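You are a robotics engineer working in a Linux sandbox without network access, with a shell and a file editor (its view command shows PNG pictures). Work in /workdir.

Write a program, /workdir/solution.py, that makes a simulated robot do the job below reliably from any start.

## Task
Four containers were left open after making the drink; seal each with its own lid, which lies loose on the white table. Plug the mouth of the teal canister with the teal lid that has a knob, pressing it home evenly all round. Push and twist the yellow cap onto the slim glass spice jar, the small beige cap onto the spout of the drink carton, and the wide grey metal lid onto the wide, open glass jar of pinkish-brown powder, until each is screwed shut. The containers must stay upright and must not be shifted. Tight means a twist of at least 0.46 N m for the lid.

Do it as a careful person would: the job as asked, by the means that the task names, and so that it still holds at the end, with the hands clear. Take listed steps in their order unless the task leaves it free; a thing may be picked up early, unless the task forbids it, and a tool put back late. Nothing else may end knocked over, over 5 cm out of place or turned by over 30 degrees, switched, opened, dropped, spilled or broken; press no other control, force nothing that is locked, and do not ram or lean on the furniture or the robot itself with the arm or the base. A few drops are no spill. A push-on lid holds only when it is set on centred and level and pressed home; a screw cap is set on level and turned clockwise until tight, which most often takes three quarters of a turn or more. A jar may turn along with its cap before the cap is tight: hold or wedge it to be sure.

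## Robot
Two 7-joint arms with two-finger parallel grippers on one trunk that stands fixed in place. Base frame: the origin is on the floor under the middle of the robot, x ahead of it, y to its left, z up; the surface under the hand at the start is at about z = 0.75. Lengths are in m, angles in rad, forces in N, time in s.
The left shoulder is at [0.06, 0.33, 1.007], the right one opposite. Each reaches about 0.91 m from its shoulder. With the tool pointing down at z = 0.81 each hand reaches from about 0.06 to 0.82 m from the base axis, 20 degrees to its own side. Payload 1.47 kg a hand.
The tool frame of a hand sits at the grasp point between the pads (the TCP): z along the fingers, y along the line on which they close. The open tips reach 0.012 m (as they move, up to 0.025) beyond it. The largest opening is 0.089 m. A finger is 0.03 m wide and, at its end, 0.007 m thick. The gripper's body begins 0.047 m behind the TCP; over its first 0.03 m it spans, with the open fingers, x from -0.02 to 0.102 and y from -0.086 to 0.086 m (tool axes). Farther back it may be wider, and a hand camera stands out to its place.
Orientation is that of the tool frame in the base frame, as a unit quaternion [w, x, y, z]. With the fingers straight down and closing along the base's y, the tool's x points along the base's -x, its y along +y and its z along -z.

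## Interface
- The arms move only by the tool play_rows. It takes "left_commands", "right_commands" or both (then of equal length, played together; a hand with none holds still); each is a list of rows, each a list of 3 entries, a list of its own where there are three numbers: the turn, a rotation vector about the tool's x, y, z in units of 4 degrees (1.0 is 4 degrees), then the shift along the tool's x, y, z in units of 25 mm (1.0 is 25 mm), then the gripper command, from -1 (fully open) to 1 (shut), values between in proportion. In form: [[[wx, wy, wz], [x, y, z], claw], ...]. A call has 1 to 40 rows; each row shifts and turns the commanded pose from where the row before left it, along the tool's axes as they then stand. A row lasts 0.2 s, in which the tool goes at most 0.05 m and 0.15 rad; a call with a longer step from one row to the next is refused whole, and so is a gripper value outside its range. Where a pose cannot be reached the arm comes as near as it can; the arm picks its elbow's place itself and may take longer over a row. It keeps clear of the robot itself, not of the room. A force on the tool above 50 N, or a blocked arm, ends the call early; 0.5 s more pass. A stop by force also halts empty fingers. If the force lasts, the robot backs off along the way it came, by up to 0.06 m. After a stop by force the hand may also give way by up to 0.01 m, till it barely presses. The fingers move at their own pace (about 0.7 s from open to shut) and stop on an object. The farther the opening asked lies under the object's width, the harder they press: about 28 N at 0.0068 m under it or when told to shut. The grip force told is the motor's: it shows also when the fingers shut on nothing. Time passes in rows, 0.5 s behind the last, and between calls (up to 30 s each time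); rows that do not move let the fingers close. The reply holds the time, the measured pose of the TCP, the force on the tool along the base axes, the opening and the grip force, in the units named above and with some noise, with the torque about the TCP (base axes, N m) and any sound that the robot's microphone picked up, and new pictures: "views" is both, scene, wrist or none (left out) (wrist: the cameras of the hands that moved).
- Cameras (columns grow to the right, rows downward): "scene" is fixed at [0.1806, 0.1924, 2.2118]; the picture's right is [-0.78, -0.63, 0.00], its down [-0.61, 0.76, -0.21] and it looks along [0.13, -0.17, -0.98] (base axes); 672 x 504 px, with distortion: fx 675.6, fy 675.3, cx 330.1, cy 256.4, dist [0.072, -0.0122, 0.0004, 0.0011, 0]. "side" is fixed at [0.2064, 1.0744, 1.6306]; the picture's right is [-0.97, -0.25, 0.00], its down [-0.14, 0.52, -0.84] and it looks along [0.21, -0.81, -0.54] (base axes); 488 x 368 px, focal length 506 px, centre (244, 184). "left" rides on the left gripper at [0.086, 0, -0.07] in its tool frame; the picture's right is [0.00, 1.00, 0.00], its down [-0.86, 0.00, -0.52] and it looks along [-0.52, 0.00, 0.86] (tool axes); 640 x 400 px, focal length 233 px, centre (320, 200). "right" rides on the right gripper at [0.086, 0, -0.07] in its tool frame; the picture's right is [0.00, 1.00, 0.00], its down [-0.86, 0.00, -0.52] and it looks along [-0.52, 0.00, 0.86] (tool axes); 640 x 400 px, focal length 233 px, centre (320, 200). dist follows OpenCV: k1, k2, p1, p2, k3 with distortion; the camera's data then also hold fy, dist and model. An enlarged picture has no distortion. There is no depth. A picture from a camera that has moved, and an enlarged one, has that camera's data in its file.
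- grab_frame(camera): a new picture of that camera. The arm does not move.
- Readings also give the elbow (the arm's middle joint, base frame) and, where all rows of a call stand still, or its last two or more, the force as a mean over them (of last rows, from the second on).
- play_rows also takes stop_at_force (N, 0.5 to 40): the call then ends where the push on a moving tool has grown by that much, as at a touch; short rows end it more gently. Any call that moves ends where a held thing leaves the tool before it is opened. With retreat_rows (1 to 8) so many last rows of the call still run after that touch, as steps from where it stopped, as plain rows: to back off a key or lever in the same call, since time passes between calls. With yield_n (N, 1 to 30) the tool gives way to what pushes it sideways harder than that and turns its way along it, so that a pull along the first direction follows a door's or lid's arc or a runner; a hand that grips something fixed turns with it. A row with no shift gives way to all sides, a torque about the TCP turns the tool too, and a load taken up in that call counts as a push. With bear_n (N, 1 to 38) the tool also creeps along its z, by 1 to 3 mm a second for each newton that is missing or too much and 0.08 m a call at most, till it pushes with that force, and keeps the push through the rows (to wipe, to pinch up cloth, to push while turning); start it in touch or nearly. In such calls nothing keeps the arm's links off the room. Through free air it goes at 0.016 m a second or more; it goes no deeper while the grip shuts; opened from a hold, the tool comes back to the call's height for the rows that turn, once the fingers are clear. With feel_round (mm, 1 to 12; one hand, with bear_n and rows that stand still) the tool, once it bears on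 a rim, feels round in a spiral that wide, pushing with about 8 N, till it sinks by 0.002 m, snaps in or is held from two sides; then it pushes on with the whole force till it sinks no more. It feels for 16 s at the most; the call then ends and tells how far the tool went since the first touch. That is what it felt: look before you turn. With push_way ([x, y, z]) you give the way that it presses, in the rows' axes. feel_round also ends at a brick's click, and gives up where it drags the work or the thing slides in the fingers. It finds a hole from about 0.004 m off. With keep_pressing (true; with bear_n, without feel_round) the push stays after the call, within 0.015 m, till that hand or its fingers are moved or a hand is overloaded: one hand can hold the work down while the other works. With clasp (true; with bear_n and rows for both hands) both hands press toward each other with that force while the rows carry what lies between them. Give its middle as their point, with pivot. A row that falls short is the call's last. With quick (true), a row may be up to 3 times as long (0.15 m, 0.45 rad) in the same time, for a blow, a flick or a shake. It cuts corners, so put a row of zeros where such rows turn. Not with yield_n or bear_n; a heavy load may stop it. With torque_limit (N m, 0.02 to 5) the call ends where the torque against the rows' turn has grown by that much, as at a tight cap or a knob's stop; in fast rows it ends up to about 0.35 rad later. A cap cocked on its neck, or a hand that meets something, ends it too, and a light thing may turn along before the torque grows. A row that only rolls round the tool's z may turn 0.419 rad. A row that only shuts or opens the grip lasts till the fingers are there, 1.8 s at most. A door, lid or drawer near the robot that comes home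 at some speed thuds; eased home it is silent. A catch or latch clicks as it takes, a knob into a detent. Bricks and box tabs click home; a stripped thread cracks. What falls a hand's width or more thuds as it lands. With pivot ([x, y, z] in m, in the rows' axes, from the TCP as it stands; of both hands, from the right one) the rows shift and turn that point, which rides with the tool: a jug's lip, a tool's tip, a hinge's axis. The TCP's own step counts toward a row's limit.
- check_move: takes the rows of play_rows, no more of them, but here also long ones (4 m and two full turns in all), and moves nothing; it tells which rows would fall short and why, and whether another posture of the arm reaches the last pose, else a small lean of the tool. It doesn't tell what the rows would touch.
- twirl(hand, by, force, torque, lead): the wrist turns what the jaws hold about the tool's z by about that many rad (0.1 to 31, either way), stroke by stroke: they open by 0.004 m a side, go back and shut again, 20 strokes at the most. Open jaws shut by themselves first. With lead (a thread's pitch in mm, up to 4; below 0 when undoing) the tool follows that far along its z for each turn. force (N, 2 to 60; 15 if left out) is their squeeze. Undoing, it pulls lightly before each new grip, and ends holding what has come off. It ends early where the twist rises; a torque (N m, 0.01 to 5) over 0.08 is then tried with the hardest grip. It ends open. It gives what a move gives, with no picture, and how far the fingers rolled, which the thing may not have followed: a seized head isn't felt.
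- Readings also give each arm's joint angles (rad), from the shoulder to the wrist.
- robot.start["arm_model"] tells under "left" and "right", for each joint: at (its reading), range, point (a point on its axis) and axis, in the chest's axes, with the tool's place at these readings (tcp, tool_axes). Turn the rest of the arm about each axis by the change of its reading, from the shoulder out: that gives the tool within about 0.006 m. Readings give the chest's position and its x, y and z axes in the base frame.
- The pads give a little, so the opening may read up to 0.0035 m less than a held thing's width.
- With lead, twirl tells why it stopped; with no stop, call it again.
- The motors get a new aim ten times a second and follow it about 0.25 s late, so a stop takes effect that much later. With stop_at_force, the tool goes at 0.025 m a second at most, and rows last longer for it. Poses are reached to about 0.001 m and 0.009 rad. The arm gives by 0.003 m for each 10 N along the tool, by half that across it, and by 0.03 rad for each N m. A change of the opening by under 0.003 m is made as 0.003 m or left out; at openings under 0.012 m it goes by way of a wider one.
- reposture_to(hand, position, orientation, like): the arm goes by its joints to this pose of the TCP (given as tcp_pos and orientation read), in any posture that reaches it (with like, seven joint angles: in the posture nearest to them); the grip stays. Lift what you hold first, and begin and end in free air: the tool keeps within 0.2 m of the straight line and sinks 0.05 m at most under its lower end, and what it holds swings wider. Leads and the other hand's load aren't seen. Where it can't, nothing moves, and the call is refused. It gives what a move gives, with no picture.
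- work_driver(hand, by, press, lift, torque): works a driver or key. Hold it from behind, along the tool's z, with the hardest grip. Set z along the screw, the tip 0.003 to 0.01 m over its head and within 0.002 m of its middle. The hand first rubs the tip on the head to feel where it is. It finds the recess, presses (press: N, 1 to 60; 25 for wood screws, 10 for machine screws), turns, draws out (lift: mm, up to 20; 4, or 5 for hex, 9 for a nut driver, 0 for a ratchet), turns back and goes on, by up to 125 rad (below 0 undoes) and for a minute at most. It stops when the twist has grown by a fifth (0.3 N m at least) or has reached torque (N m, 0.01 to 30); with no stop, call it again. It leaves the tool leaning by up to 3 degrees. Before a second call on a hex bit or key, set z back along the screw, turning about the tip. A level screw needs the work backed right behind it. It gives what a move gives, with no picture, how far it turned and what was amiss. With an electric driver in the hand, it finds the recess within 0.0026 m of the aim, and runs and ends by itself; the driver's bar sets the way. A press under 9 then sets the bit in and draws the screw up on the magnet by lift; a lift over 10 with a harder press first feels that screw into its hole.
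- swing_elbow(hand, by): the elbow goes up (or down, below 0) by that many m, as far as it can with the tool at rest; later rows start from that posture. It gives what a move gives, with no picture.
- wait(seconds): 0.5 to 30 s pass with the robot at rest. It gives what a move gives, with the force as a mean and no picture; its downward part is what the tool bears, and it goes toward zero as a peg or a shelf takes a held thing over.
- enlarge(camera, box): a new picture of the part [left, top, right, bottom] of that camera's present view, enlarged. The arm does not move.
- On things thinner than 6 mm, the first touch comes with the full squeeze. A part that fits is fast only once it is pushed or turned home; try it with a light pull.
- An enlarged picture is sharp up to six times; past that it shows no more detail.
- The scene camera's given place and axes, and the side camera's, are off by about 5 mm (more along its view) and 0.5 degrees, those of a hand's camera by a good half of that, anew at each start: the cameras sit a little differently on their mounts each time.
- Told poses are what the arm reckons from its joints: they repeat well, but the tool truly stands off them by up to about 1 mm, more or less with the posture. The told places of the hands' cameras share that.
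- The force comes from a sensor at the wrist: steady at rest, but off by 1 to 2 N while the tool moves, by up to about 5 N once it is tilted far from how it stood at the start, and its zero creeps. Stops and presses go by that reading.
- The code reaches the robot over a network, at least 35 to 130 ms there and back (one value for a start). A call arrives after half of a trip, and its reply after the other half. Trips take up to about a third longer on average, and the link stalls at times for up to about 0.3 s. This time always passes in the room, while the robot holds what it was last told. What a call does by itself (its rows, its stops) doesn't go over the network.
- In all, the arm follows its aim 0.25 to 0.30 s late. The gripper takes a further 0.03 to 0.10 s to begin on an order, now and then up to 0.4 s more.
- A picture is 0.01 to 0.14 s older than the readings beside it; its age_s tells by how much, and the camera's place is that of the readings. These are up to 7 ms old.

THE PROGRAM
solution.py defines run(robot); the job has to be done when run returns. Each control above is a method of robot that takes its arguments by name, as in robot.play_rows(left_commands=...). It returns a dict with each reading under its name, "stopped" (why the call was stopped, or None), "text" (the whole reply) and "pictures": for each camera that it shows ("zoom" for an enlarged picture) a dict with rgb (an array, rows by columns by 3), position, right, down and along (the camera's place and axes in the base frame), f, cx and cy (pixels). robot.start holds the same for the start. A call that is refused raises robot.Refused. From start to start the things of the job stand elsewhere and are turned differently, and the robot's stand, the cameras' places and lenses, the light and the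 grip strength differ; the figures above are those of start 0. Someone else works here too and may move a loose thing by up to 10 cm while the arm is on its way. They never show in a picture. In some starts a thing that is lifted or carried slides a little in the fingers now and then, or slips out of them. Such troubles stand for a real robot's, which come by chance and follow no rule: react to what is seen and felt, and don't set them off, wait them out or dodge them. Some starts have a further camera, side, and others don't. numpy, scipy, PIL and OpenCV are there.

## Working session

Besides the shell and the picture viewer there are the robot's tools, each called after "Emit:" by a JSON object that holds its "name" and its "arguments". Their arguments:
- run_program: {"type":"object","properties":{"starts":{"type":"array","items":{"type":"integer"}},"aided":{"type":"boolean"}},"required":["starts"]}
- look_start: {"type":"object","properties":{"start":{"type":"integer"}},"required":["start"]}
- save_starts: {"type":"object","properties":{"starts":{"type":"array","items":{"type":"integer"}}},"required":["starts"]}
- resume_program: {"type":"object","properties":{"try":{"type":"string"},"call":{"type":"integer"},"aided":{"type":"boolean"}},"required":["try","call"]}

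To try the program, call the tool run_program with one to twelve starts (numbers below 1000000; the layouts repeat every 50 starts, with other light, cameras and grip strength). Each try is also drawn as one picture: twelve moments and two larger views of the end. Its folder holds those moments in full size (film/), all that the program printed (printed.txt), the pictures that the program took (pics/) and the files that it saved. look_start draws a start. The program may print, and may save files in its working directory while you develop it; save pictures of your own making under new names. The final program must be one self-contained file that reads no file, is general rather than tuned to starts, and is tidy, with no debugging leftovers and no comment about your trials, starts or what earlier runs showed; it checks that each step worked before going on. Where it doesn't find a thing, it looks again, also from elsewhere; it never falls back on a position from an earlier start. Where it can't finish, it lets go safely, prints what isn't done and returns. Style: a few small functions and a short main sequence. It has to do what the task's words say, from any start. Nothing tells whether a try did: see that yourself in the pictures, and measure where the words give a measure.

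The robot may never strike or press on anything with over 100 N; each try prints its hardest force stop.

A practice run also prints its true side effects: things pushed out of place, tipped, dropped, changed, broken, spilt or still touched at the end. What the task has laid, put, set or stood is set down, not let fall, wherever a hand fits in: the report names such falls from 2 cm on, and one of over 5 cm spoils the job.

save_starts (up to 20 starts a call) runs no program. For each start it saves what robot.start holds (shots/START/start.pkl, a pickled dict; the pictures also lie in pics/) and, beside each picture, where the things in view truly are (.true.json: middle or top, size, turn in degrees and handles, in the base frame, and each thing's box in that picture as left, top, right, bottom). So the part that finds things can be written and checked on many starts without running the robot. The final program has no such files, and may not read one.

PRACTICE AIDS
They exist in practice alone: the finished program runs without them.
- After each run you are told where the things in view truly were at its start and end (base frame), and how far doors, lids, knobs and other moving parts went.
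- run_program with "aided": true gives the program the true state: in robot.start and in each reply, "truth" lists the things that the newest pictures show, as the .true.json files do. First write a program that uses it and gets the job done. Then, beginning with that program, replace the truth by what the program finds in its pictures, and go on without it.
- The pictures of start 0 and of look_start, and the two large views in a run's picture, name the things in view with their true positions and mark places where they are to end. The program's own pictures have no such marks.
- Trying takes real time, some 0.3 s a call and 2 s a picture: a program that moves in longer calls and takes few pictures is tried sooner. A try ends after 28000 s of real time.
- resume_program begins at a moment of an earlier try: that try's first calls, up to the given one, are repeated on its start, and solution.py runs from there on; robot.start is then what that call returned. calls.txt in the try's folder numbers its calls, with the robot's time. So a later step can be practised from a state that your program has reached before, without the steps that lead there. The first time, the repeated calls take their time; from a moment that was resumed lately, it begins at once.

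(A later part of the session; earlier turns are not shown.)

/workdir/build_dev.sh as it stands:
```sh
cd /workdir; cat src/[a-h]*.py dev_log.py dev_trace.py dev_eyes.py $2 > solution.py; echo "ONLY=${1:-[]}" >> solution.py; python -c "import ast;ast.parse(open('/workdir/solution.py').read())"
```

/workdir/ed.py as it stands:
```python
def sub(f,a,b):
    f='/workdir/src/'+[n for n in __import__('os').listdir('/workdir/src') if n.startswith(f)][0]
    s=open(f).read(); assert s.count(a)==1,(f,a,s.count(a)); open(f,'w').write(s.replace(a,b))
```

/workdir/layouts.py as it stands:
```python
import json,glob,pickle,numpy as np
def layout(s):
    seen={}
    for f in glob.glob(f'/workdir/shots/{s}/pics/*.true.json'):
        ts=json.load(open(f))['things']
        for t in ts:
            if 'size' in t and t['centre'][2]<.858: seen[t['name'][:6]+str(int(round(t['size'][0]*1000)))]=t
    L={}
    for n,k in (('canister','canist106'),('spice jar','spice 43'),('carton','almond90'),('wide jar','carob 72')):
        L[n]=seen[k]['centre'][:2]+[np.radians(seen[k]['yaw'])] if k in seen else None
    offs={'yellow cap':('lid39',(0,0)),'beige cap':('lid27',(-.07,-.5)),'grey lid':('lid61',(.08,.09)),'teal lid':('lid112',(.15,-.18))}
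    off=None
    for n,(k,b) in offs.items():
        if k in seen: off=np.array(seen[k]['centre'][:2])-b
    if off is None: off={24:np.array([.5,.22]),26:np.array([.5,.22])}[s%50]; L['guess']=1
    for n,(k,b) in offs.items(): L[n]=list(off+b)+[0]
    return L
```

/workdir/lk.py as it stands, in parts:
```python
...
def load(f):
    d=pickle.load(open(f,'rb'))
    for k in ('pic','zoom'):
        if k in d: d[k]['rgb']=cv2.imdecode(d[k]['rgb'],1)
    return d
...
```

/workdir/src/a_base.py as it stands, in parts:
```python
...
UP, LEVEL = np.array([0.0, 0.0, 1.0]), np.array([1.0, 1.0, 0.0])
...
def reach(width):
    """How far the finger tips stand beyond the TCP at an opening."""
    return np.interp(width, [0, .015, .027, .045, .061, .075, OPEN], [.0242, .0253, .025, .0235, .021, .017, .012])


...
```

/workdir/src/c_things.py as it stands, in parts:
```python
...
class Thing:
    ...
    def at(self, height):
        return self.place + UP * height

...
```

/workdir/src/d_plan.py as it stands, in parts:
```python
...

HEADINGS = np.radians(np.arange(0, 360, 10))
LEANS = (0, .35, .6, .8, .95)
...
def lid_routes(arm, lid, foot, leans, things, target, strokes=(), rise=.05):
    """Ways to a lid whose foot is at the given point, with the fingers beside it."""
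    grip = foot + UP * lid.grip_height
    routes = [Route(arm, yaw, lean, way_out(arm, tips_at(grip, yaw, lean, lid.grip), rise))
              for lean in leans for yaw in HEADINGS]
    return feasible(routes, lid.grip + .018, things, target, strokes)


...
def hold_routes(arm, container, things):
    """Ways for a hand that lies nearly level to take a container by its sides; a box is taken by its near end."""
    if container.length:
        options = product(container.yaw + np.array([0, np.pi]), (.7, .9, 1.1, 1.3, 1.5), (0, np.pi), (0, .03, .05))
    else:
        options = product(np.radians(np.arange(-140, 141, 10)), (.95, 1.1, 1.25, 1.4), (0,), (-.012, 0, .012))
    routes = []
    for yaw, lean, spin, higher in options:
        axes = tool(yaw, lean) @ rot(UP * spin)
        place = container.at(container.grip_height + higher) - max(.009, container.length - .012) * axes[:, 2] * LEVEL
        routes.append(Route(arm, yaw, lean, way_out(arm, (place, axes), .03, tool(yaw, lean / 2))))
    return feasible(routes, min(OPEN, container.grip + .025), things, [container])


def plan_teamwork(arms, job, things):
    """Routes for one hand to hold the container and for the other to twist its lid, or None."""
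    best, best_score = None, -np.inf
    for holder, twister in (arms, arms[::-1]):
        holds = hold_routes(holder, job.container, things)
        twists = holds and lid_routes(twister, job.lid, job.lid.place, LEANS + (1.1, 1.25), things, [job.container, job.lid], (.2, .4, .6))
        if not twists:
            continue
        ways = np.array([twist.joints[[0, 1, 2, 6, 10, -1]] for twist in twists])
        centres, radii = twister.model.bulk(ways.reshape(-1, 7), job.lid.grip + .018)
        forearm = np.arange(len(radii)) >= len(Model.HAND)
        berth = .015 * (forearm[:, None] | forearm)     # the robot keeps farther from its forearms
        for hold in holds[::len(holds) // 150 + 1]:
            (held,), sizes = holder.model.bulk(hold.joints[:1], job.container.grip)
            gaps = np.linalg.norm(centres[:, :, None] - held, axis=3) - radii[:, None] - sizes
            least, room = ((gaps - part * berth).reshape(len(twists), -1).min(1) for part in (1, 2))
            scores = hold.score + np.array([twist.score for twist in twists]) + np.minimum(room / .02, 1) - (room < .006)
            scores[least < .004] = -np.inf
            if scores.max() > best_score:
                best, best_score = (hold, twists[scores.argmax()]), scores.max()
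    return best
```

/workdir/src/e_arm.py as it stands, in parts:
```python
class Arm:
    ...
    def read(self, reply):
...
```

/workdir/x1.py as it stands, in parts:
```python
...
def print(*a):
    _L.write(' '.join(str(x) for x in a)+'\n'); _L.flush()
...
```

```bash
cd /workdir; cat q7.py; echo ------; cat q8.py; echo -----; cat p6.py | head -60; nproc
```

```text
import sys,time
exec(''.join(open(f'src/{n}.py').read() for n in ('a_base','b_model','c_things','d_plan')))
from layouts import *
class A:
    def __init__(s,st,n): s.name=n; s.model=Model(st,n); s.barred=[]
for s,k in eval(sys.argv[1]):
    d=glob.glob(f'runs/03[65]_start{s}/survey_01.pkl')
    st=pickle.load(open(f'shots/{s}/start.pkl','rb')); arms=[A(st,'left'),A(st,'right')]; L=layout(s)
    jobs=make_jobs(); things=[t for j in jobs for t in (j.lid,j.container)]
    for t in things:
        t.place=np.r_[L[t.name][:2],TABLE]; t.yaw=L[t.name][2]
        if d: T=pickle.load(open(d[0],'rb'))['truth']; t.place[:2]=T[t.name]['centre'][:2] if t.name in T else t.place[:2]
    for j in jobs[:k+1]: j.lid.place=j.container.at(j.seat)
    j=jobs[k]; t0=time.time(); print(s,k,[(t.name[:4],*np.round(t.place[:2],2).tolist()) for t in things[1::2]+things[6:7]])
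    for a in arms:
        H=hold_routes(a,j.container,things); T=lid_routes(a,j.lid,j.lid.place,LEANS+(1.1,1.25),things,[j.container,j.lid],(.2,.4,.6))
        print('  ',a.name,'holds',len(H),sorted({round(np.degrees(h.yaw)) for h in H}),sorted({h.lean for h in H}),'twists',len(T),sorted({h.lean for h in T}))
    r=plan_teamwork(arms,j,things); print('  ',r and [(x.arm.name,round(np.degrees(x.yaw)),x.lean,round(x.score,2),round(x.poses[0][0][2],3)) for x in r],round(time.time()-t0))
------
exec(open('q7.py').read().split('for s,k in')[0])
def setup(s,k):
    st=pickle.load(open(f'shots/{s}/start.pkl','rb')); arms=[A(st,'left'),A(st,'right')]; L=layout(s)
    jobs=make_jobs(); things=[t for j in jobs for t in (j.lid,j.container)]
    for t in things: t.place=np.r_[L[t.name][:2],TABLE]; t.yaw=L[t.name][2]
    for j in jobs[:k+1]: j.lid.place=j.container.at(j.seat)
    return arms,jobs[k],things
def rooms(arms,job,things):
  for holder, twister in (arms, arms[::-1]):
    holds = hold_routes(holder, job.container, things)
    twists = holds and lid_routes(twister, job.lid, job.lid.place, LEANS + (1.1, 1.25,1.4), things, [job.container, job.lid], (.2, .4, .6))
    if not twists: continue
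    ways = np.array([twist.joints[[0, 1, 2, 6, 10, -1]] for twist in twists])
    centres, radii = twister.model.bulk(ways.reshape(-1, 7), job.lid.grip + .018)
    berth = .03 * (np.arange(len(radii)) >= len(Model.HAND)); out=[]
    for hold in holds:
        (held,), sizes = holder.model.bulk(hold.joints[:1], job.container.grip)
        gaps = np.linalg.norm(centres[:, :, None] - held, axis=3) - radii[:, None] - sizes-np.maximum(berth[:, None], berth)
        g=gaps.reshape(len(twists),-1); i=g.min(1).argmax(); out.append((round(g[i].min(),3),holder.name,round(np.degrees(hold.yaw)),hold.lean,hold.poses[0][0][2].round(3),round(np.degrees(twists[i].yaw)),twists[i].lean,np.unravel_index(g[i].argmin(),(6,len(radii),len(radii)))))
    for o in sorted(out,key=lambda o:-o[0])[:2]: print('   ',*[np.array(x).tolist() for x in o])
if __name__=='__main__':
  for s,k in eval(sys.argv[1]): print(s,k); rooms(*setup(s,k))
-----
import time,sys
exec(''.join(open(f'src/{n}.py').read() for n in ('a_base','b_model','c_things','d_plan')))
from layouts import *
class A:
    def __init__(s,st,n): s.name=n; s.model=Model(st,n); s.barred=[]
def setup(s,k):
    st=pickle.load(open(f'shots/{s}/start.pkl','rb')); arms=[A(st,'left'),A(st,'right')]; L=layout(s)
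    jobs=make_jobs(); things=[t for j in jobs for t in (j.lid,j.container)]
    for t in things: t.place=np.r_[L[t.name][:2],TABLE]; t.yaw=L[t.name][2]
    for j in jobs[:k+1]: j.lid.place=j.container.at(j.seat)
    return arms,jobs[k],things
if __name__=='__main__':
  for s in map(int,sys.argv[1:]):
    r=press_routes(*setup(s,3))
    print(s,len(r),end=' ')
    for x in r[:1]: print(f'{x.arm.name[0]} y{np.degrees(x.yaw):.0f} s{x.stroke} {x.score:.1f} q2 {np.abs(x.joints[:,1]).min():.2f} q6 {np.abs(x.joints[:,5]).min():.2f}',x.joints[0].round(1),x.joints[-1].round(1),end='')
    print()
2
```

```bash
cd /workdir; time python q7.py "[(9,1),(9,2),(15,1),(20,1),(26,1),(29,1)]" 2>&1 | cut -c1-260; python q8.py "[(9,1),(9,2),(15,1),(20,1),(26,1),(29,1)]" | cut -c1-200
```

```text
9 1 [('cani', 0.48, -0.13), ('spic', 0.83, 0.23), ('cart', 0.8, -0.28), ('wide', 0.8, 0.12), ('grey', 0.72, 0.26)]
   left holds 103 [-70, -60, -50, -40, -30, -20, -10] [0.95, 1.1, 1.25, 1.4] twists 148 [0.35, 0.6, 0.8, 0.95, 1.1, 1.25]
   right holds 0 [] [] twists 0 []
   None 1
9 2 [('cani', 0.48, -0.13), ('spic', 0.83, 0.23), ('cart', 0.8, -0.28), ('wide', 0.8, 0.12), ('grey', 0.72, 0.26)]
   left holds 0 [] [] twists 0 []
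   right holds 45 [-33] [0.7, 0.9, 1.1, 1.3] twists 177 [0.35, 0.6, 0.8, 0.95, 1.1, 1.25]
   None 1
15 1 [('cani', 0.38, -0.03), ('spic', 0.85, 0.17), ('cart', 0.45, -0.37), ('wide', 0.73, 0.16), ('grey', 0.66, 0.31)]
   left holds 0 [] [] twists 84 [0.6, 0.8, 0.95, 1.1]
   right holds 0 [] [] twists 0 []
   None 1
20 1 [('cani', 0.59, 0.07), ('spic', 0.67, 0.23), ('cart', 0.57, -0.15), ('wide', 0.8, 0.3), ('grey', 0.68, 0.35)]
   left holds 149 [-90, -80, -70, -60, -50, -40, -30, -20, -10, 0] [0.95, 1.1, 1.25, 1.4] twists 307 [0, 0.35, 0.6, 0.8, 0.95, 1.1, 1.25]
   right holds 8 [-10, 0] [0.95, 1.1] twists 20 [0.6, 0.8, 0.95, 1.1]
   [('left', -90, 1.25, np.float64(-0.37), np.float64(0.807)), ('right', 70, 0.6, np.float64(0.41), np.float64(0.866))] 3
26 1 [('cani', 0.46, 0.02), ('spic', 0.73, 0.21), ('cart', 0.39, -0.26), ('wide', 0.79, 0.34), ('grey', 0.66, 0.31)]
   left holds 117 [-50, -40, -30, -20, -10, 0, 10, 20, 30, 40] [0.95, 1.1, 1.25, 1.4] twists 255 [0, 0.35, 0.6, 0.8, 0.95, 1.1, 1.25]
   right holds 0 [] [] twists 18 [0.8, 0.95]
   None 2
29 1 [('cani', 0.33, 0.11), ('spic', 0.77, 0.2), ('cart', 0.37, -0.03), ('wide', 0.93, 0.32), ('grey', 0.62, 0.36)]
   left holds 198 [-80, -70, -60, -50, -40, -30, -20, -10, 0, 10, 20, 30, 40, 50, 60] [0.95, 1.1, 1.25, 1.4] twists 192 [0.35, 0.6, 0.8, 0.95, 1.1, 1.25]
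   right holds 0 [] [] twists 2 [1.25]
   [('left', -80, 1.25, np.float64(-0.17), np.float64(0.795)), ('right', 70, 1.25, np.float64(-0.22), np.float64(0.86))] 2
9 1
9 2
15 1
20 1
    0.006 left -90 1.25 0.807 70 0.6 [0, 0, 13]
    0.006 left -90 1.25 0.807 70 0.6 [0, 0, 13]
    -0.005 right 0 0.95 0.795 270 1.25 [3, 6, 13]
    -0.005 right 0 0.95 0.795 270 1.25 [3, 6, 13]
26 1
    0.008 left -50 1.4 0.807 70 0.95 [0, 0, 13]
    0.008 left -50 1.4 0.807 70 0.95 [0, 0, 13]
29 1
    0.036 left -80 1.4 0.795 70 1.4 [0, 0, 13]
    0.036 left -80 1.4 0.795 70 1.4 [0, 0, 13]
real	0m10.700s
user	0m10.318s
sys	0m0.368s
```

```bash
cd /workdir; cp -r src old/src6; cat > r1.py <<'E'
import sys,time
SRC=''.join(open(f'src/{n}.py').read() for n in ('a_base','b_model','c_things','d_plan'))
V={'base':[],
 'depth':[("max(.009, container.length - .012)","max(reach(container.grip) - .008, container.length - .012)")],
}
V['d+1.4']=V['depth']+[("LEANS + (1.1, 1.25)","LEANS + (1.1, 1.25, 1.4)")]
V['d+1.4+5']=V['d+1.4']+[("np.arange(0, 360, 10)","np.arange(0, 360, 5)")]
from layouts import *
for name in sys.argv[2:]:
    s_=SRC
    for a,b in V[name]: assert a in s_; s_=s_.replace(a,b)
    G={}; exec(s_,G); np=G['np']
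    class A:
        def __init__(s,st,n): s.name=n; s.model=G['Model'](st,n); s.barred=[]
    for s,k in eval(sys.argv[1]):
        st=pickle.load(open(f'shots/{s}/start.pkl','rb')); arms=[A(st,'left'),A(st,'right')]; L=layout(s); out=[]; t0=time.time()
        for rep in range(4):
            rng=np.random.default_rng(rep)
            jobs=G['make_jobs'](); things=[t for j in jobs for t in (j.lid,j.container)]
            for t in things: t.place=np.r_[L[t.name][:2]+rng.normal(0,.003,2),.75]; t.yaw=L[t.name][2]
            for j in jobs[:k+1]: j.lid.place=j.container.at(j.seat)
            r=G['plan_teamwork'](arms,jobs[k],things)
            out.append(r and ' '.join(f'{x.arm.name[0]}{round(np.degrees(x.yaw))}/{x.lean}' for x in r))
        print(name,s,out,round((time.time()-t0)/4))
E
(python r1.py "[(20,1),(26,1),(29,1)]" base depth > o1.txt &) ; python r1.py "[(20,1),(26,1),(29,1)]" d+1.4 d+1.4+5 > o2.txt; cat o1.txt o2.txt
python - <<'E'
from layouts import *
import numpy as np
d=[]
for s in range(35):
    L=layout(s); p=np.r_[L['spice jar'][:2],.845]; c=np.r_[L['carton'][:2],.93]
    f=lambda p:max(np.linalg.norm(p-[.06,sd*.33,1.007]) for sd in(1,-1))
    d.append((round(f(p),3),s,round(f(c),3)))
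print(sorted(d)[::-1][:12]); print(sorted([(c,s) for _,s,c in d])[::-1][:6])
E
```

```text
base 20 [None, 'l-90/1.1 r70/0.6', 'l-90/1.25 r90/0.8', 'l-90/1.25 r80/0.6'] 2
base 26 [None, None, None, 'l-50/1.4 r80/0.95'] 1
base 29 [None, 'l-80/1.25 r70/1.25', 'l-80/1.25 r70/1.25', 'l-70/1.25 r70/1.25'] 1
depth 20 [None, 'l-90/1.25 r70/0.6', 'l-80/1.25 r90/0.8', 'l-90/1.25 r70/0.6'] 2
depth 26 ['l-40/1.4 r70/0.95', None, None, 'l-50/1.4 r80/0.95'] 1
depth 29 [None, 'r60/1.25 l290/1.25', 'l-80/1.25 r70/1.25', 'r60/1.25 l290/1.25'] 1
d+1.4 20 [None, 'l-90/1.25 r70/0.6', 'l-80/1.25 r90/0.8', 'l-90/1.25 r70/0.6'] 2
d+1.4 26 ['l-40/1.4 r70/0.95', None, None, 'l-50/1.4 r80/0.95'] 1
d+1.4 29 [None, 'r60/1.25 l290/1.4', 'l-80/1.1 r70/1.4', 'r60/1.25 l290/1.4'] 1
d+1.4+5 20 [None, 'l-90/1.25 r70/0.6', 'l-80/1.25 r90/0.8', 'l-90/1.25 r75/0.6'] 4
d+1.4+5 26 ['l-40/1.4 r75/0.95', 'l-50/1.4 r75/0.95', 'l-50/1.4 r75/0.95', 'l-50/1.4 r80/0.95'] 2
d+1.4+5 29 ['l-80/1.25 r65/1.4', 'r60/1.25 l290/1.4', 'l-80/1.1 r70/1.4', 'r60/1.25 l290/1.4'] 2
[(np.float64(0.967), 9, np.float64(0.965)), (np.float64(0.945), 15, np.float64(0.805)), (np.float64(0.902), 29, np.float64(0.48)), (np.float64(0.898), 16, np.float64(0.588)), (np.float64(0.874), 26, np.float64(0.683)), (np.float64(0.842), 20, np.float64(0.707)), (np.float64(0.841), 31, np.float64(0.68)), (np.float64(0.809), 27, np.float64(0.576)), (np.float64(0.785), 11, np.float64(0.62)), (np.float64(0.764), 7, np.float64(0.616)), (np.float64(0.76), 8, np.float64(0.748)), (np.float64(0.739), 2, np.float64(0.493))]
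[(np.float64(0.965), 9), (np.float64(0.902), 13), (np.float64(0.853), 19), (np.float64(0.847), 33), (np.float64(0.834), 22), (np.float64(0.827), 32)]
```

```bash
cd /workdir; python - <<'E'
from ed import sub
sub('d',"max(.009, container.length - .012) * axes[:, 2] * LEVEL","short * axes[:, 2] * LEVEL")
sub('d',"    routes = []\n    for yaw, lean, spin, higher in options:","    routes, short = [], max(reach(container.grip) - .008, container.length - .012)\n    for yaw, lean, spin, higher in options:")
sub('d',"np.arange(0, 360, 10)","np.arange(0, 360, 5)")
sub('d',"""    for holder, twister in (arms, arms[::-1]):
        holds = hold_routes(holder, job.container, things)
        twists = holds and lid_routes(twister, job.lid, job.lid.place, LEANS + (1.1, 1.25), things, [job.container, job.lid], (.2, .4, .6))
""","""    for (holder, twister), strokes in product((arms, arms[::-1]), ((.2, .4, .6), (.2,))):
        holds = hold_routes(holder, job.container, things)
        twists = holds and lid_routes(twister, job.lid, job.lid.place, LEANS + (1.1, 1.25, 1.4), things,
                                      [job.container, job.lid], strokes)
""")
E
cat > r1.py <<'E'
import sys,time
from layouts import *
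d=sys.argv[2] if len(sys.argv)>2 else 'src'; reps=int(sys.argv[3]) if len(sys.argv)>3 else 4
G={}; exec(''.join(open(f'{d}/{n}.py').read() for n in ('a_base','b_model','c_things','d_plan')),G); np=G['np']
class A:
    def __init__(s,st,n): s.name=n; s.model=G['Model'](st,n); s.barred=[]
for s,k in eval(sys.argv[1]):
    st=pickle.load(open(f'shots/{s}/start.pkl','rb')); arms=[A(st,'left'),A(st,'right')]; L=layout(s); out=[]; t0=time.time()
    for rep in range(reps):
        rng=np.random.default_rng(rep)
        jobs=G['make_jobs'](); things=[t for j in jobs for t in (j.lid,j.container)]
        for t in things: t.place=np.r_[L[t.name][:2]+rng.normal(0,.003,2),.75]; t.yaw=L[t.name][2]
        for j in jobs[:k+1]: j.lid.place=j.container.at(j.seat)
        r=G['plan_teamwork'](arms,jobs[k],things)
        out.append(r and ' '.join(f'{x.arm.name[0]}{round(np.degrees(x.yaw))}/{x.lean}' for x in r)+f' s{r[1].stroke}')
    print(s,k,out,round((time.time()-t0)/reps))
E
(python r1.py "[(20,1),(26,1),(29,1),(16,1),(13,2)]" > o1.txt &) ; python r1.py "[(s,k) for s in (0,1,2,3,7,10,31,32) for k in (1,2)]" src 1 > o2.txt; sleep 20; cat o1.txt o2.txt
```

```text
20 1 ['l-80/1.25 r65/0.6 s0.2', 'l-80/1.25 r70/0.6 s0.2', 'l-80/1.25 r65/0.6 s0.2', 'l-80/1.25 r70/0.6 s0.2'] 7
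26 1 ['l-40/1.4 r75/0.95 s0.2', 'l-50/1.4 r75/0.95 s0.2', 'l-50/1.25 r75/0.95 s0.2', 'l-50/1.4 r80/0.95 s0.2'] 3
29 1 ['l-80/1.25 r65/1.4 s0.2', 'r60/1.25 l290/1.1 s0.2', 'l-80/1.1 r70/1.4 s0.2', 'r60/1.25 l290/1.1 s0.2'] 3
16 1 ['l-90/1.25 r50/0.95 s0.2', 'l-90/1.4 r45/0.95 s0.2', 'l-90/1.4 r45/0.95 s0.2', 'l-90/1.25 r50/0.95 s0.2'] 2
13 2 ['l-25/1.1 r5/0.35 s0.6', 'l-25/1.1 r5/0.35 s0.6', 'l-25/1.1 r5/0.35 s0.6', 'l-25/1.1 r5/0.35 s0.6'] 5
0 1 ['l-140/1.25 r65/0.35 s0.6'] 21
0 2 ['l-117/1.3 r50/0 s0.6'] 20
1 1 ['l20/1.4 r140/1.1 s0.2'] 10
1 2 ['l-139/1.3 r40/0 s0.6'] 19
2 1 ['r110/1.25 l315/0.6 s0.6'] 32
2 2 ['l269/1.3 r80/0 s0.6'] 24
3 1 ['l-140/1.25 r55/0.6 s0.6'] 28
3 2 ['l310/1.1 r20/0 s0.6'] 14
7 1 ['l-110/1.4 r60/0.6 s0.6'] 9
7 2 ['l-152/0.9 r330/0 s0.6'] 8
10 1 ['r110/1.4 l135/0 s0.6'] 32
10 2 ['r-177/1.1 l265/0.35 s0.4'] 3
31 1 ['l-90/1.4 r75/0.8 s0.6'] 21
31 2 ['l302/1.3 r85/0 s0.6'] 26
32 1 ['l-100/1.4 r285/0 s0.6'] 42
32 2 ['l-56/1.1 r290/0 s0.6'] 10
```

```bash
cd /workdir; sh build_dev.sh "[]"; cat dev_log.py dev_eyes.py | head -70; cat sm2.py
```

```text
import json,pickle,traceback
np.set_printoptions(precision=4,suppress=True,linewidth=200)
_L=open('log.txt','w'); SEEN=set(); TRUTH={}; CLOCK=[0,0]
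def log(*a):
    _L.write(f'[{CLOCK[1]} {CLOCK[0]:.0f}s] '+' '.join(str(x) for x in a)+'\n'); _L.flush()
def note(o):
    for t in o.get('truth',[]) or []:
        if 'size' not in t: continue
        n=t['name']
        if n=='lid':
            n={27:'beige cap',39:'yellow cap',61:'grey lid',112:'teal lid'}.get(int(round(t['size'][0]*1000)),'lid?')
            if n=='grey lid' and t['centre'][2]==.859 and t['yaw']==-82: continue
        TRUTH[{'almond drink carton':'carton','carob jar':'wide jar'}.get(n,n)]=t
class Spy:
    def __init__(s,r): s._r=r; s.start=r.start; s.Refused=r.Refused; note(r.start)
    def __getattr__(s,n):
        f=getattr(s._r,n)
        def g(**k):
            CLOCK[1]+=1
            try: o=f(**k)
            except s.Refused as e: log('REFUSED',n,str(e)[:200]); raise
            note(o); CLOCK[0]=o.get('time_s',CLOCK[0])
            x=[l for l in o.get('text','').split('\n') if n not in('enlarge','grab_frame') and not l.startswith(('left_','right_','chest','time_s','head pan','left joints','right joints','truth')) and len(l)<400 and l.strip() and l not in SEEN and 'as much as was asked' not in l]
            SEEN.update(l for l in x if 'so far' in l)
            if x: log('   TEXT:',n,[l[:150] for l in x])
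            return o
        return g
def traced(name,show=lambda *a:''):
    f=globals()[name]
    def g(*a,**k):
        r=f(*a,**k); log(name,show(r,*a)); return r
    globals()[name]=g
def rname(r): return f'{r.arm.name[0]} y{np.degrees(r.yaw):.0f} l{r.lean} s{r.stroke:.1f} {r.score:.1f}'
def tstate(*names): return ' '.join(f"{n[:4]} {np.round(np.array(TRUTH[n]['centre'])*1000).astype(int)} y{TRUTH[n]['yaw']:.0f} t{TRUTH[n]['tilt']}" for n in names if n in TRUTH)+(f" rel {(TRUTH[names[1]]['yaw']-TRUTH[names[0]]['yaw'])%360}" if len(names)==2 and all(n in TRUTH for n in names) else '')
CONT={j.lid.name:j.container.name for j in make_jobs()}
def _err(t): return (t.place[:2]-TRUTH[t.name]['centre'][:2])*1000 if t.name in TRUTH and t.place is not None else None
_bf=best_fit
def best_fit(*a):
    r=_bf(*a); best_fit.last=r; return r
def wrap(name,show):
    f=getattr(Eyes,name)
    def g(s,*a):
        try: r=f(s,*a)
        except Trouble: log('   FAILED',name,best_fit.last); raise
        log('   '+name,show(s,r,*a)); return r
    setattr(Eyes,name,g)
wrap('calibrate',lambda s,r,a:f'{np.round(s.offsets[a][0]*1000,1)} {best_fit.last[1]:.2f}')
wrap('search',lambda s,r,v,t,*a:f"{t.name} {r[1]:.2f} {r[2]} {np.round((r[0][:2]-TRUTH[t.name]['centre'][:2])*1000) if t.name in TRUTH else '?'}")
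wrap('locate',lambda s,r,a,t,*x:f'{t.name} {np.round(_err(t),1)} {best_fit.last[1]:.2f}'+(f' stroke '+tstate(CONT[t.name],t.name) if x else ''))
wrap('fit_yaw',lambda s,r,v,t,*a:f"{(np.degrees(t.yaw)-TRUTH[t.name]['yaw']+90)%180-90:.0f}")
wrap('in_hand',lambda s,r,a,t,*x:f"{np.round(best_fit.last[0]*1000,1)} {best_fit.last[1]:.2f} err {np.round((a.pose[0]+a.pose[1]@r[0]+UP*t.height/2-TRUTH[t.name]['centre'])*1000,1)} tilt {TRUTH[t.name]['tilt']}")
_attempt=attempt
def attempt(arms,job,*a):
    if ONLY and job.lid.name not in ONLY: return a[-1]
    r=_attempt(arms,job,*a); log('JOB' if job.done else 'TROUBLE',job.lid.name,job.done,'' if job.done else job.fault); return r
_run=run
def run(robot):
    try: _run(Spy(robot))
    except Exception: log(traceback.format_exc())
import sys,glob,re
res={}
for d in sorted(sum((glob.glob(f'/workdir/runs/{a}_*') for a in sys.argv[1:]),[])):
    txt=open(d+'/log.txt').read(); 
    if 'left the tool' in txt and d.endswith(('12','15')): continue
    rel0=None; ly=-90
    for l in txt.split('\n'):
        l=re.sub(r'^\[\d+ \d+s\] *','',l)
        m=re.match(r'plan_carry \w y(\d+) .*\| \w y(\d+)',l)
        if m: dy=int(m[2])-int(m[1])
        m=re.match(r'TROUBLE.*grey \[.*\] y(-?\d+)',l)
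        if m: ly=int(m[1])
        m=re.match(r'set_on (\w+) .* y(-?\d+)',l)
        if m: name=m[1]; rel0=(ly if name=='wide' else -90)+dy-int(m[2]); row=[]; res.setdefault(name,[]).append((d[14:],row))
        m=re.match(r'(twist|tighten_pressed).* rel (\d+)',l)
        if m and rel0 is not None:
            t=re.search(r'(\S+)\] \w{4} \[',l); row.append(f"{(rel0-int(m[2]))%360}"+(f':{t[1]}' if t else 'P'))
for n,r in res.items():
    if n!='cani': print(n,' | '.join(a.replace('_start','/')[1:]+' '+' '.join(b) for a,b in r))
```

Emit:
{"name": "run_program", "arguments": {"starts": [20,26,29,16,1,70,76,79], "aided": true}}

```text
start 20: the program ran to its end; ended at 589 s after 372 calls; force stops 0; side effects: none; picture: runs/058_start20/film.png
truly, at the start (base frame, m): canister middle [0.586, 0.068, 0.817], turned -116.0 degrees; spice jar middle [0.669, 0.228, 0.8], turned -37.0 degrees; almond drink carton middle [0.57, -0.153, 0.851], turned -169.0 degrees; carob jar middle [0.8, 0.3, 0.801], turned -88.0 degrees; lid middle [0.6, 0.264, 0.759], turned -90.0 degrees; lid middle [0.68, 0.354, 0.757], turned -90.0 degrees; kitchen scale tare button middle [0.672, 0.44, 0.769], slid to -0.0 (shut 0.0, open 0.002)
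truly, at the end (base frame, m): canister middle [0.586, 0.068, 0.817], turned -116.0 degrees; spice jar middle [0.669, 0.227, 0.8], turned -55.0 degrees; almond drink carton middle [0.569, -0.152, 0.851], turned -179.0 degrees; carob jar middle [0.799, 0.302, 0.801], turned -119.0 degrees
truly, parts that move: kitchen scale tare button slides from 0 (shut) to 2 (open) mm: -0 at the start, -0 to -0 on the way, -0 at the end; syrup bottle flip lid turns from 0 (shut) to 150 (open) degrees: -0 at the start, -0 to -0 on the way, -0 at the end
canister: sealed
spice jar: sealed
carton: sealed
wide jar: sealed

start 26: the program ran to its end; ended at 639 s after 436 calls; force stops 0; side effects: none; picture: runs/058_start26/film.png
truly, at the start (base frame, m): canister middle [0.463, 0.017, 0.817], turned -55.0 degrees; spice jar middle [0.729, 0.208, 0.8], turned -137.0 degrees; almond drink carton middle [0.389, -0.264, 0.851], turned 6.0 degrees; carob jar middle [0.786, 0.343, 0.801], turned -66.0 degrees
truly, at the end (base frame, m): canister middle [0.463, 0.017, 0.817], turned -55.0 degrees; spice jar middle [0.729, 0.21, 0.8], turned -155.0 degrees; almond drink carton middle [0.389, -0.264, 0.851], turned 4.0 degrees; carob jar middle [0.787, 0.345, 0.801], turned -98.0 degrees; lid middle [0.389, -0.264, 0.951], turned 27.0 degrees
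truly, parts that move: syrup bottle flip lid turns from 0 (shut) to 150 (open) degrees: -0 at the start, -0 to -0 on the way, -0 at the end; kitchen scale tare button slides from 0 (shut) to 2 (open) mm: -0 at the start, -0 to -0 on the way, -0 at the end
canister: sealed
spice jar: sealed
carton: sealed
wide jar: sealed

start 29: the program ran to its end; ended at 1953 s after 1398 calls; force stops 2, the hardest at 51 N; side effects: none; picture: runs/058_start29/film.png
truly, at the start (base frame, m): canister middle [0.333, 0.112, 0.817], turned 154.0 degrees; spice jar middle [0.773, 0.198, 0.8], turned 106.0 degrees; almond drink carton middle [0.366, -0.032, 0.851], turned -142.0 degrees; carob jar middle [0.933, 0.316, 0.801], turned 1.0 degrees; lid middle [0.537, 0.27, 0.759], turned -90.0 degrees
truly, at the end (base frame, m): canister middle [0.333, 0.112, 0.817], turned 154.0 degrees; spice jar middle [0.774, 0.198, 0.8], turned 106.0 degrees; almond drink carton middle [0.364, -0.031, 0.851], turned -148.0 degrees; carob jar middle [0.933, 0.314, 0.801], turned -63.0 degrees
truly, parts that move: syrup bottle flip lid turns from 0 (shut) to 150 (open) degrees: -0 at the start, -0 to -0 on the way, -0 at the end; kitchen scale tare button slides from 0 (shut) to 2 (open) mm: -0 at the start, -0 to -0 on the way, -0 at the end
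canister: sealed
spice jar: not done: the left hand did not get where it was sent (stopped in row 10 (left hand): the held thing left the tool; the commanded pose is now the measured one)
carton: sealed
wide jar: sealed

start 16: the program ran to its end; ended at 627 s after 412 calls; force stops 0; side effects: none; picture: runs/058_start16/film.png
truly, at the start (base frame, m): canister middle [0.381, -0.007, 0.817], turned -160.0 degrees; spice jar middle [0.643, 0.334, 0.8], turned -106.0 degrees; almond drink carton middle [0.372, -0.162, 0.851], turned 9.0 degrees; carob jar middle [0.806, 0.233, 0.801], turned -63.0 degrees; lid middle [0.45, 0.269, 0.759], turned -90.0 degrees; lid middle [0.38, -0.231, 0.755], turned -90.0 degrees; lid middle [0.53, 0.359, 0.757], turned -90.0 degrees; kitchen scale tare button middle [0.522, 0.441, 0.769], slid to -0.0 (shut 0.0, open 0.002); lid middle [0.6, 0.089, 0.772], turned -90.0 degrees
truly, at the end (base frame, m): canister middle [0.381, -0.007, 0.817], turned -160.0 degrees; spice jar middle [0.642, 0.335, 0.8], turned -121.0 degrees; almond drink carton middle [0.371, -0.159, 0.851], turned 5.0 degrees; carob jar middle [0.807, 0.231, 0.801], turned -94.0 degrees; lid middle [0.371, -0.159, 0.951], turned 43.0 degrees
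truly, parts that move: kitchen scale tare button slides from 0 (shut) to 2 (open) mm: -0 at the start, -0 to -0 on the way, -0 at the end; syrup bottle flip lid turns from 0 (shut) to 150 (open) degrees: -0 at the start, -0 to -0 on the way, -0 at the end
canister: sealed
spice jar: sealed
carton: sealed
wide jar: sealed

start 1: the program ran to its end; ended at 640 s after 406 calls; force stops 0; side effects: none; picture: runs/058_start1/film.png
truly, at the start (base frame, m): canister middle [0.412, 0.208, 0.817], turned 117.0 degrees; spice jar middle [0.422, 0.096, 0.8], turned 167.0 degrees; almond drink carton middle [0.344, -0.147, 0.851], turned -139.0 degrees; carob jar middle [0.762, 0.26, 0.801], turned 161.0 degrees; lid middle [0.55, 0.268, 0.759], turned -90.0 degrees; lid middle [0.48, -0.232, 0.755], turned -90.0 degrees; lid middle [0.63, 0.358, 0.757], turned -90.0 degrees
truly, at the end (base frame, m): canister middle [0.412, 0.208, 0.817], turned 117.0 degrees; spice jar middle [0.421, 0.098, 0.8], turned 153.0 degrees; almond drink carton middle [0.344, -0.146, 0.851], turned -144.0 degrees; carob jar middle [0.762, 0.262, 0.801], turned 129.0 degrees; lid middle [0.344, -0.146, 0.951], turned 81.0 degrees; lid middle [0.412, 0.208, 0.893], turned -90.0 degrees
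truly, parts that move: kitchen scale tare button slides from 0 (shut) to 2 (open) mm: -0 at the start, -0 to -0 on the way, -0 at the end; syrup bottle flip lid turns from 0 (shut) to 150 (open) degrees: -0 at the start, -0 to -0 on the way, -0 at the end
canister: sealed
spice jar: sealed
carton: sealed
wide jar: sealed

start 70: the program ran to its end; ended at 631 s after 421 calls; force stops 0; side effects: none; picture: runs/058_start70/film.png
truly, at the start (base frame, m): canister middle [0.586, 0.068, 0.817], turned -116.0 degrees; spice jar middle [0.669, 0.228, 0.8], turned -37.0 degrees; almond drink carton middle [0.57, -0.153, 0.851], turned -169.0 degrees; carob jar middle [0.8, 0.3, 0.801], turned -88.0 degrees; lid middle [0.53, -0.236, 0.755], turned -90.0 degrees
truly, at the end (base frame, m): canister middle [0.586, 0.068, 0.817], turned -116.0 degrees; spice jar middle [0.667, 0.225, 0.8], turned -53.0 degrees; almond drink carton middle [0.57, -0.153, 0.851], turned 178.0 degrees; carob jar middle [0.798, 0.3, 0.801], turned -137.0 degrees
truly, parts that move: kitchen scale tare button slides from 0 (shut) to 2 (open) mm: -0 at the start, -0 to -0 on the way, -0 at the end; syrup bottle flip lid turns from 0 (shut) to 150 (open) degrees: -0 at the start, -0 to -0 on the way, -0 at the end
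canister: sealed
spice jar: sealed
carton: sealed
wide jar: sealed

start 76: the program ran to its end; ended at 897 s after 550 calls; force stops 0; side effects: none; picture: runs/058_start76/film.png
truly, at the start (base frame, m): canister middle [0.463, 0.017, 0.817], turned -55.0 degrees; spice jar middle [0.729, 0.208, 0.8], turned -137.0 degrees; almond drink carton middle [0.389, -0.264, 0.851], turned 6.0 degrees; carob jar middle [0.786, 0.343, 0.801], turned -66.0 degrees; lid middle [0.579, 0.22, 0.759], turned -90.0 degrees; lid middle [0.509, -0.28, 0.755], turned -90.0 degrees
truly, at the end (base frame, m): canister middle [0.463, 0.017, 0.817], turned -55.0 degrees; spice jar middle [0.736, 0.206, 0.8], turned 131.0 degrees; almond drink carton middle [0.39, -0.264, 0.851], turned 3.0 degrees; carob jar middle [0.785, 0.342, 0.801], turned -98.0 degrees; lid middle [0.39, -0.264, 0.951], turned 16.0 degrees
truly, parts that move: syrup bottle flip lid turns from 0 (shut) to 150 (open) degrees: -0 at the start, -0 to -0 on the way, -0 at the end; kitchen scale tare button slides from 0 (shut) to 2 (open) mm: -0 at the start, -0 to -0 on the way, -0 at the end
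canister: sealed
spice jar: not done: the yellow cap is on, but did not prove to be tight
carton: sealed
wide jar: sealed

start 79: the program ran to its end; ended at 885 s after 554 calls; force stops 2, the hardest at 51 N; side effects: none; picture: runs/058_start79/film.png
truly, at the start (base frame, m): canister middle [0.333, 0.112, 0.817], turned 154.0 degrees; spice jar middle [0.773, 0.198, 0.8], turned 106.0 degrees; almond drink carton middle [0.366, -0.032, 0.851], turned -142.0 degrees; carob jar middle [0.933, 0.316, 0.801], turned 1.0 degrees; lid middle [0.537, 0.27, 0.759], turned -90.0 degrees; lid middle [0.467, -0.23, 0.755], turned -90.0 degrees; lid middle [0.617, 0.36, 0.757], turned -90.0 degrees; kitchen scale tare button middle [0.572, 0.491, 0.769], slid to -0.0 (shut 0.0, open 0.002)
truly, at the end (base frame, m): canister middle [0.333, 0.112, 0.817], turned 154.0 degrees; spice jar middle [0.773, 0.197, 0.8], turned 93.0 degrees; almond drink carton middle [0.366, -0.035, 0.851], turned -145.0 degrees; carob jar middle [0.938, 0.316, 0.801], turned -80.0 degrees
truly, parts that move: kitchen scale tare button slides from 0 (shut) to 2 (open) mm: -0 at the start, -0 to -0 on the way, -0 at the end; syrup bottle flip lid turns from 0 (shut) to 150 (open) degrees: -0 at the start, -0 to -0 on the way, -0 at the end
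canister: sealed
spice jar: sealed
carton: sealed
wide jar: not done: the grey lid is on, but did not prove to be tight
```

```bash
cd /workdir; cat dev_trace.py; grep -v -E "^\[[0-9]+ [0-9]+s\]    (search|calibrate|fit_yaw|in_hand)" runs/058_start29/log.txt | sed -n '/JOB teal/,/JOB beige/p' | cut -c1-210 | head -70
```

```text
traced('plan_carry',lambda r,*a:rname(r)+' | '+rname(r.trunk)+f' z{r.poses[2][0][2]:.2f}')
traced('plan_teamwork',lambda r,*a:r and rname(r[0])+' | '+rname(r[1]))
traced('press_routes',lambda r,*a:r and rname(r[0]))
def _ts(arm,j):
    if not getattr(arm.robot,'blind',0): arm.robot.grab_frame(camera=arm.name)
    return tstate(j.container.name,j.lid.name)
traced('set_on',lambda r,rt,j,*a:tstate(j.container.name))
traced('twist',lambda r,rt,j,*a:f'{r} turned {j.turned:.1f} tq {getattr(rt.arm,"last",[0])} '+_ts(rt.arm,j))
traced('tighten_pressed',lambda r,arms,j,*a:f'{r} '+''.join(_ts(x,j) for x in arms if x.route))
traced('press_home',lambda r,rt,j,*a:f'{r} snap {rt.arm.snapped} '+_ts(rt.arm,j))
traced('touch',lambda r,*a:f'{r*1000:.1f}'); traced('press',lambda r,a,p,pk,*x:f'{-9 if r is None else r:.2f} zero {a.zero[0].round(1)}')
_felt=Arm.felt
def felt(s,p,*a):
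    r=_felt(s,p,*a); s.last=(getattr(s,'last',[])+[round(float(r[1][2]),2)])[-5:]; return r
Arm.felt=felt
_feel=Arm.feel
def feel(s,p,force=3.0,step=.004):
    r=_feel(s,p,force,step)
    if force==4: log('   peck',f'{(s.pose[0][2]-p[0][2])*1000-7:.1f}')
    return r
Arm.feel=feel
_enter=Arm.enter
def enter(s,route,width=None):
    _enter(s,route,width); d=np.abs(route.joints-s.joints).max(1).min()
    if d>.12: log('   POSTURE',s.name,f'{d:.2f}',s.joints,route.joints[np.abs(route.joints-s.joints).max(1).argmin()])
Arm.enter=enter
[85 134s] JOB teal lid True 
[85 134s] plan_carry l y0 l0.35 s0.0 2.3 | l y0 l0.35 s1.4 1.4 z0.90
[89 142s]    locate spice jar [0.6 0.5] 0.65
[91 143s]    locate spice jar [1.3 0.7] 0.61
[93 147s]    locate yellow cap [ 0.8 -0.1] 0.56
[95 149s]    locate yellow cap [0.7 0.2] 0.57
[100 156s]    TEXT: play_rows ['heard: thud', 'stopped in row 8 (left hand): the held thing left the tool; the commanded pose is now the measured one']
[104 164s] TROUBLE yellow cap False the left hand did not get where it was sent (stopped in row 8 (left hand): the held thing left the tool; the commanded pose is now the measured one)
[128 199s] plan_carry l y0 l0.35 s0.0 2.3 | l y0 l0.35 s1.4 1.4 z0.90
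[132 217s]    locate spice jar [0.6 0.3] 0.64
[134 219s]    locate spice jar [1.5 0.5] 0.63
[136 222s]    locate yellow cap [0.2 0.7] 0.63
[138 224s]    locate yellow cap [-0.2  0.9] 0.60
[150 240s]    peck 20.2
[153 244s]    peck 13.9
[155 246s]    peck 13.9
[159 251s]    peck 14.0
[163 255s]    peck 14.0
[167 260s]    peck 14.1
[171 264s]    peck 14.1
[173 267s]    peck 14.0
[179 273s]    peck 22.1
[183 278s]    peck 14.0
[185 280s]    peck 14.4
[189 285s]    peck 14.1
[193 289s]    peck 14.2
[197 293s]    peck 14.2
[200 297s]    peck 14.3
[204 301s]    peck 14.1
[206 304s]    peck 14.2
[208 307s]    peck 14.2
[210 310s]    peck 14.2
[214 314s]    peck 14.2
[218 318s]    peck 14.2
[222 323s]    peck 14.0
[226 327s]    peck 14.0
[229 331s]    peck 14.2
[232 334s]    peck 14.3
[236 339s]    peck 14.1
[239 342s]    peck 14.3
[241 345s]    peck 14.3
[245 350s]    peck 14.1
[249 354s]    peck 14.1
[252 357s]    peck 14.2
[256 362s]    peck 14.1
[258 364s]    peck 14.4
[262 369s]    peck 14.1
[266 373s]    peck 14.0
[270 377s]    peck 14.0
[274 382s]    peck 14.1
[278 386s]    peck 14.1
[282 390s]    peck 14.2
[286 395s]    peck 14.0
[289 398s]    peck 14.0
[293 403s]    peck 14.0
[299 417s] TROUBLE yellow cap False the yellow cap does not go onto the spice jar
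[311 434s] plan_carry l y0 l0.35 s0.0 2.3 | l y0 l0.35 s1.4 1.4 z0.90
[315 445s]    locate spice jar [1.4 0.1] 0.63
[317 447s]    locate spice jar [1.6 0.5] 0.63
[319 450s]    locate yellow cap [-0.7  0.1] 0.63
[321 452s]    locate yellow cap [-1.   0.1] 0.60
[332 466s]    peck 19.2
[336 471s]    peck 14.0
[340 476s]    peck 13.9
[342 478s]    peck 13.8
[346 483s]    peck 14.1
[350 487s]    peck 14.0
[353 491s]    peck 14.0
[357 495s]    peck 13.9
[363 503s]    peck 20.0
```

```bash
cd /workdir; f() { grep -v -E "^\[[0-9]+ [0-9]+s\]    (search|calibrate|fit_yaw|in_hand|peck)" runs/058_start$1/log.txt | sed -n "/$2/,/$3/p" | cut -c1-200; }; grep -E "TROUBLE|TEXT" runs/058_start29/log.txt | cut -c1-170; echo; f 76 "JOB teal" "JOB beige" | head -42; echo; f 79 "set_on wide" "zzz" | grep -v locate | head -40
```

```text
[71 108s]    TEXT: play_rows ['heard: snap']
[100 156s]    TEXT: play_rows ['heard: thud', 'stopped in row 8 (left hand): the held thing left the tool; the commanded pose is now the measured one']
[104 164s] TROUBLE yellow cap False the left hand did not get where it was sent (stopped in row 8 (left hand): the held thing left the tool; the commanded pose is now the
[299 417s] TROUBLE yellow cap False the yellow cap does not go onto the spice jar
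[487 649s] TROUBLE yellow cap False the yellow cap does not go onto the spice jar
[680 902s] TROUBLE yellow cap False the yellow cap does not go onto the spice jar
[857 1119s]    TEXT: play_rows ['heard: thud', 'stopped in row 10 (left hand): the held thing left the tool; the commanded pose is now the measured one']
[861 1128s] TROUBLE yellow cap False the left hand did not get where it was sent (stopped in row 10 (left hand): the held thing left the tool; the commanded pose is now t
[1044 1365s]    TEXT: play_rows ['stopped in row 10 (left hand): the held thing left the tool; the commanded pose is now the measured one']
[1048 1374s] TROUBLE yellow cap False the left hand did not get where it was sent (stopped in row 10 (left hand): the held thing left the tool; the commanded pose is now 
[1286 1753s]    TEXT: play_rows ['stops so far: 1, the hardest at 51 N', 'stopped in row 9 (left hand): the force on the tool passed its limit at 51 N (the readings are f
[1344 1855s]    TEXT: play_rows ['stops so far: 2, the hardest at 51 N', 'stopped in row 6 (left hand): the force on the tool passed its limit at 51 N (the readings are f

[59 91s] JOB teal lid True 
[59 91s] plan_carry l y379 l0 s0.0 2.4 | l y350 l0 s1.4 1.5 z0.90
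[63 100s]    locate spice jar [ 0.9 -0. ] 0.64
[65 103s]    locate yellow cap [ 0.4 -0.2] 0.60
[67 104s]    locate yellow cap [-0.2 -0.2] 0.64
[83 125s] set_on spic [729 208 800] y-137 t0
[90 138s]    locate yellow cap [0.4 1.1] 0.68 stroke spic [729 208 800] y-138 t0 yell [729 208 847] y166 t0 rel 304.0
[101 155s]    locate yellow cap [0.6 0.4] 0.68 stroke spic [728 209 800] y-139 t0 yell [728 209 846] y85 t0 rel 224.0
[112 173s]    locate yellow cap [0.8 0.5] 0.66 stroke spic [728 209 800] y-139 t0 yell [728 209 845] y5 t0 rel 144.0
[120 184s] twist False turned 4.5 tq [-0.0, 0.03, 0.04, 0.03, 0.04] spic [727 211 800] y-152 t0 yell [727 211 845] y-12 t0 rel 140.0
[122 186s]    locate yellow cap [1.2 1. ] 0.65
[125 192s] plan_teamwork l y-40 l1.25 s0.0 -0.1 | r y75 l0.95 s0.2 -0.2
[129 202s]    locate yellow cap [3. 0.] 0.61
[137 216s]    locate yellow cap [ 1.  -1.8] 0.68
[139 218s]    locate yellow cap [ 1.2 -1. ] 0.66
[142 222s]    TEXT: play_rows ['the right forearm leant on something, up to 24 N', 'stops so far: 1', 'stopped in row 7 (right hand): the arm was blocked; the commanded pose is now the measured one']
[149 237s] TROUBLE yellow cap False the hand met something on its way down to the yellow cap
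[165 267s]    locate yellow cap [ 0.5 -0.1] 0.68
[167 269s]    locate yellow cap [0.2 0.3] 0.66
[176 280s] twist False turned 4.5 tq [0.03, 0.04, 0.03, 0.04, 0.0] spic [727 211 800] y-151 t0 yell [727 211 845] y-12 t0 rel 139.0
[178 282s]    locate yellow cap [0.2 0.2] 0.66
[181 288s] plan_teamwork None
[181 288s] press_routes l y-45 l0 s0.1 0.5
[190 305s] touch -1.2
[197 320s] press -0.06 zero [ 0.1 -0.4  0.2]
[202 326s] touch -1.1
[209 342s] press 0.04 zero [0.1 0.1 0.3]
[214 348s] touch -1.2
[221 363s] press 0.15 zero [0.3 0.1 0.3]
[224 368s] touch -1.1
[231 383s] press 0.15 zero [0.2 0.1 0.2]
[236 389s] touch -1.1
[243 405s] press 0.15 zero [ 0.2 -0.1  0.3]
[246 409s] touch -1.2
[253 425s] press 0.05 zero [0.2 0.2 0.5]
[257 430s] touch -1.2
[264 445s] press 0.03 zero [ 0.2 -0.1  0.4]
[269 452s] touch -1.5
[276 467s] press 0.07 zero [-0.2  0.   0.5]
[281 473s] touch -1.1
[288 489s] press 0.08 zero [-0.1 -0.2  0.4]
[293 495s] touch -1.3

[318 498s] set_on wide [932 314 802] y1 t1
[401 612s] twist False turned 4.5 tq [0.01, 0.02, 0.0, 0.09, 0.04] wide [935 316 801] y-26 t0 grey [935 316 849] y12 t0 rel 38.0
[406 622s] press_routes l y-15 l0 s0.1 0.2
[409 628s]    POSTURE left 0.98 [-0.805  1.511  1.408  1.562 -0.187 -0.499 -1.281] [-0.2115  1.9155  2.0798  0.5786 -1.031  -0.0275 -1.1446]
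[415 638s] touch -1.4
[422 653s] press -0.03 zero [-0.5 -0.3 -0.4]
[427 659s] touch -1.3
[431 666s]    TEXT: play_rows ['stops so far: 1, the hardest at 51 N', 'stopped in row 6 (left hand): the force on the tool passed its limit at 51 N (the readings are from after the stop); the command
[434 669s] press -9.00 zero [-0.1  0.  -0.5]
[439 674s] touch 0.1
[446 690s] press 0.04 zero [-0.3 -0.2 -0.8]
[451 697s] touch -1.3
[458 712s] press 0.33 zero [-0.4 -0.2 -0.3]
[463 718s] touch -1.4
[470 734s] press 0.18 zero [-0.1 -0.2 -0.7]
[475 740s] touch -1.4
[479 747s]    TEXT: play_rows ['stops so far: 2, the hardest at 51 N', 'stopped in row 9 (left hand): the force on the tool passed its limit at 50 N (the readings are from after the stop); the command
[482 750s] press -9.00 zero [-0.3 -0.1 -0.7]
[487 756s] touch -1.5
[494 771s] press 0.04 zero [-0.5 -0.3 -0.8]
[499 777s] touch -1.4
[506 792s] press 0.01 zero [-0.5 -0.3 -0.5]
[509 797s] touch -1.3
[516 813s] press 0.12 zero [-0.4 -0.2 -0.4]
[521 819s] touch -1.2
[528 834s] press 0.15 zero [-0.4 -0.2 -0.6]
[533 841s] touch -1.3
[540 856s] press 0.30 zero [-0.3 -0.3 -0.6]
[544 863s] touch -1.5
[551 878s] press 0.05 zero [-0.7 -0.3 -0.7]
[551 878s] tighten_pressed False wide [938 316 801] y-80 t0 grey [938 316 849] y-68 t0 rel 12.0
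[554 885s] TROUBLE grey lid False the grey lid is on, but did not prove to be tight
```

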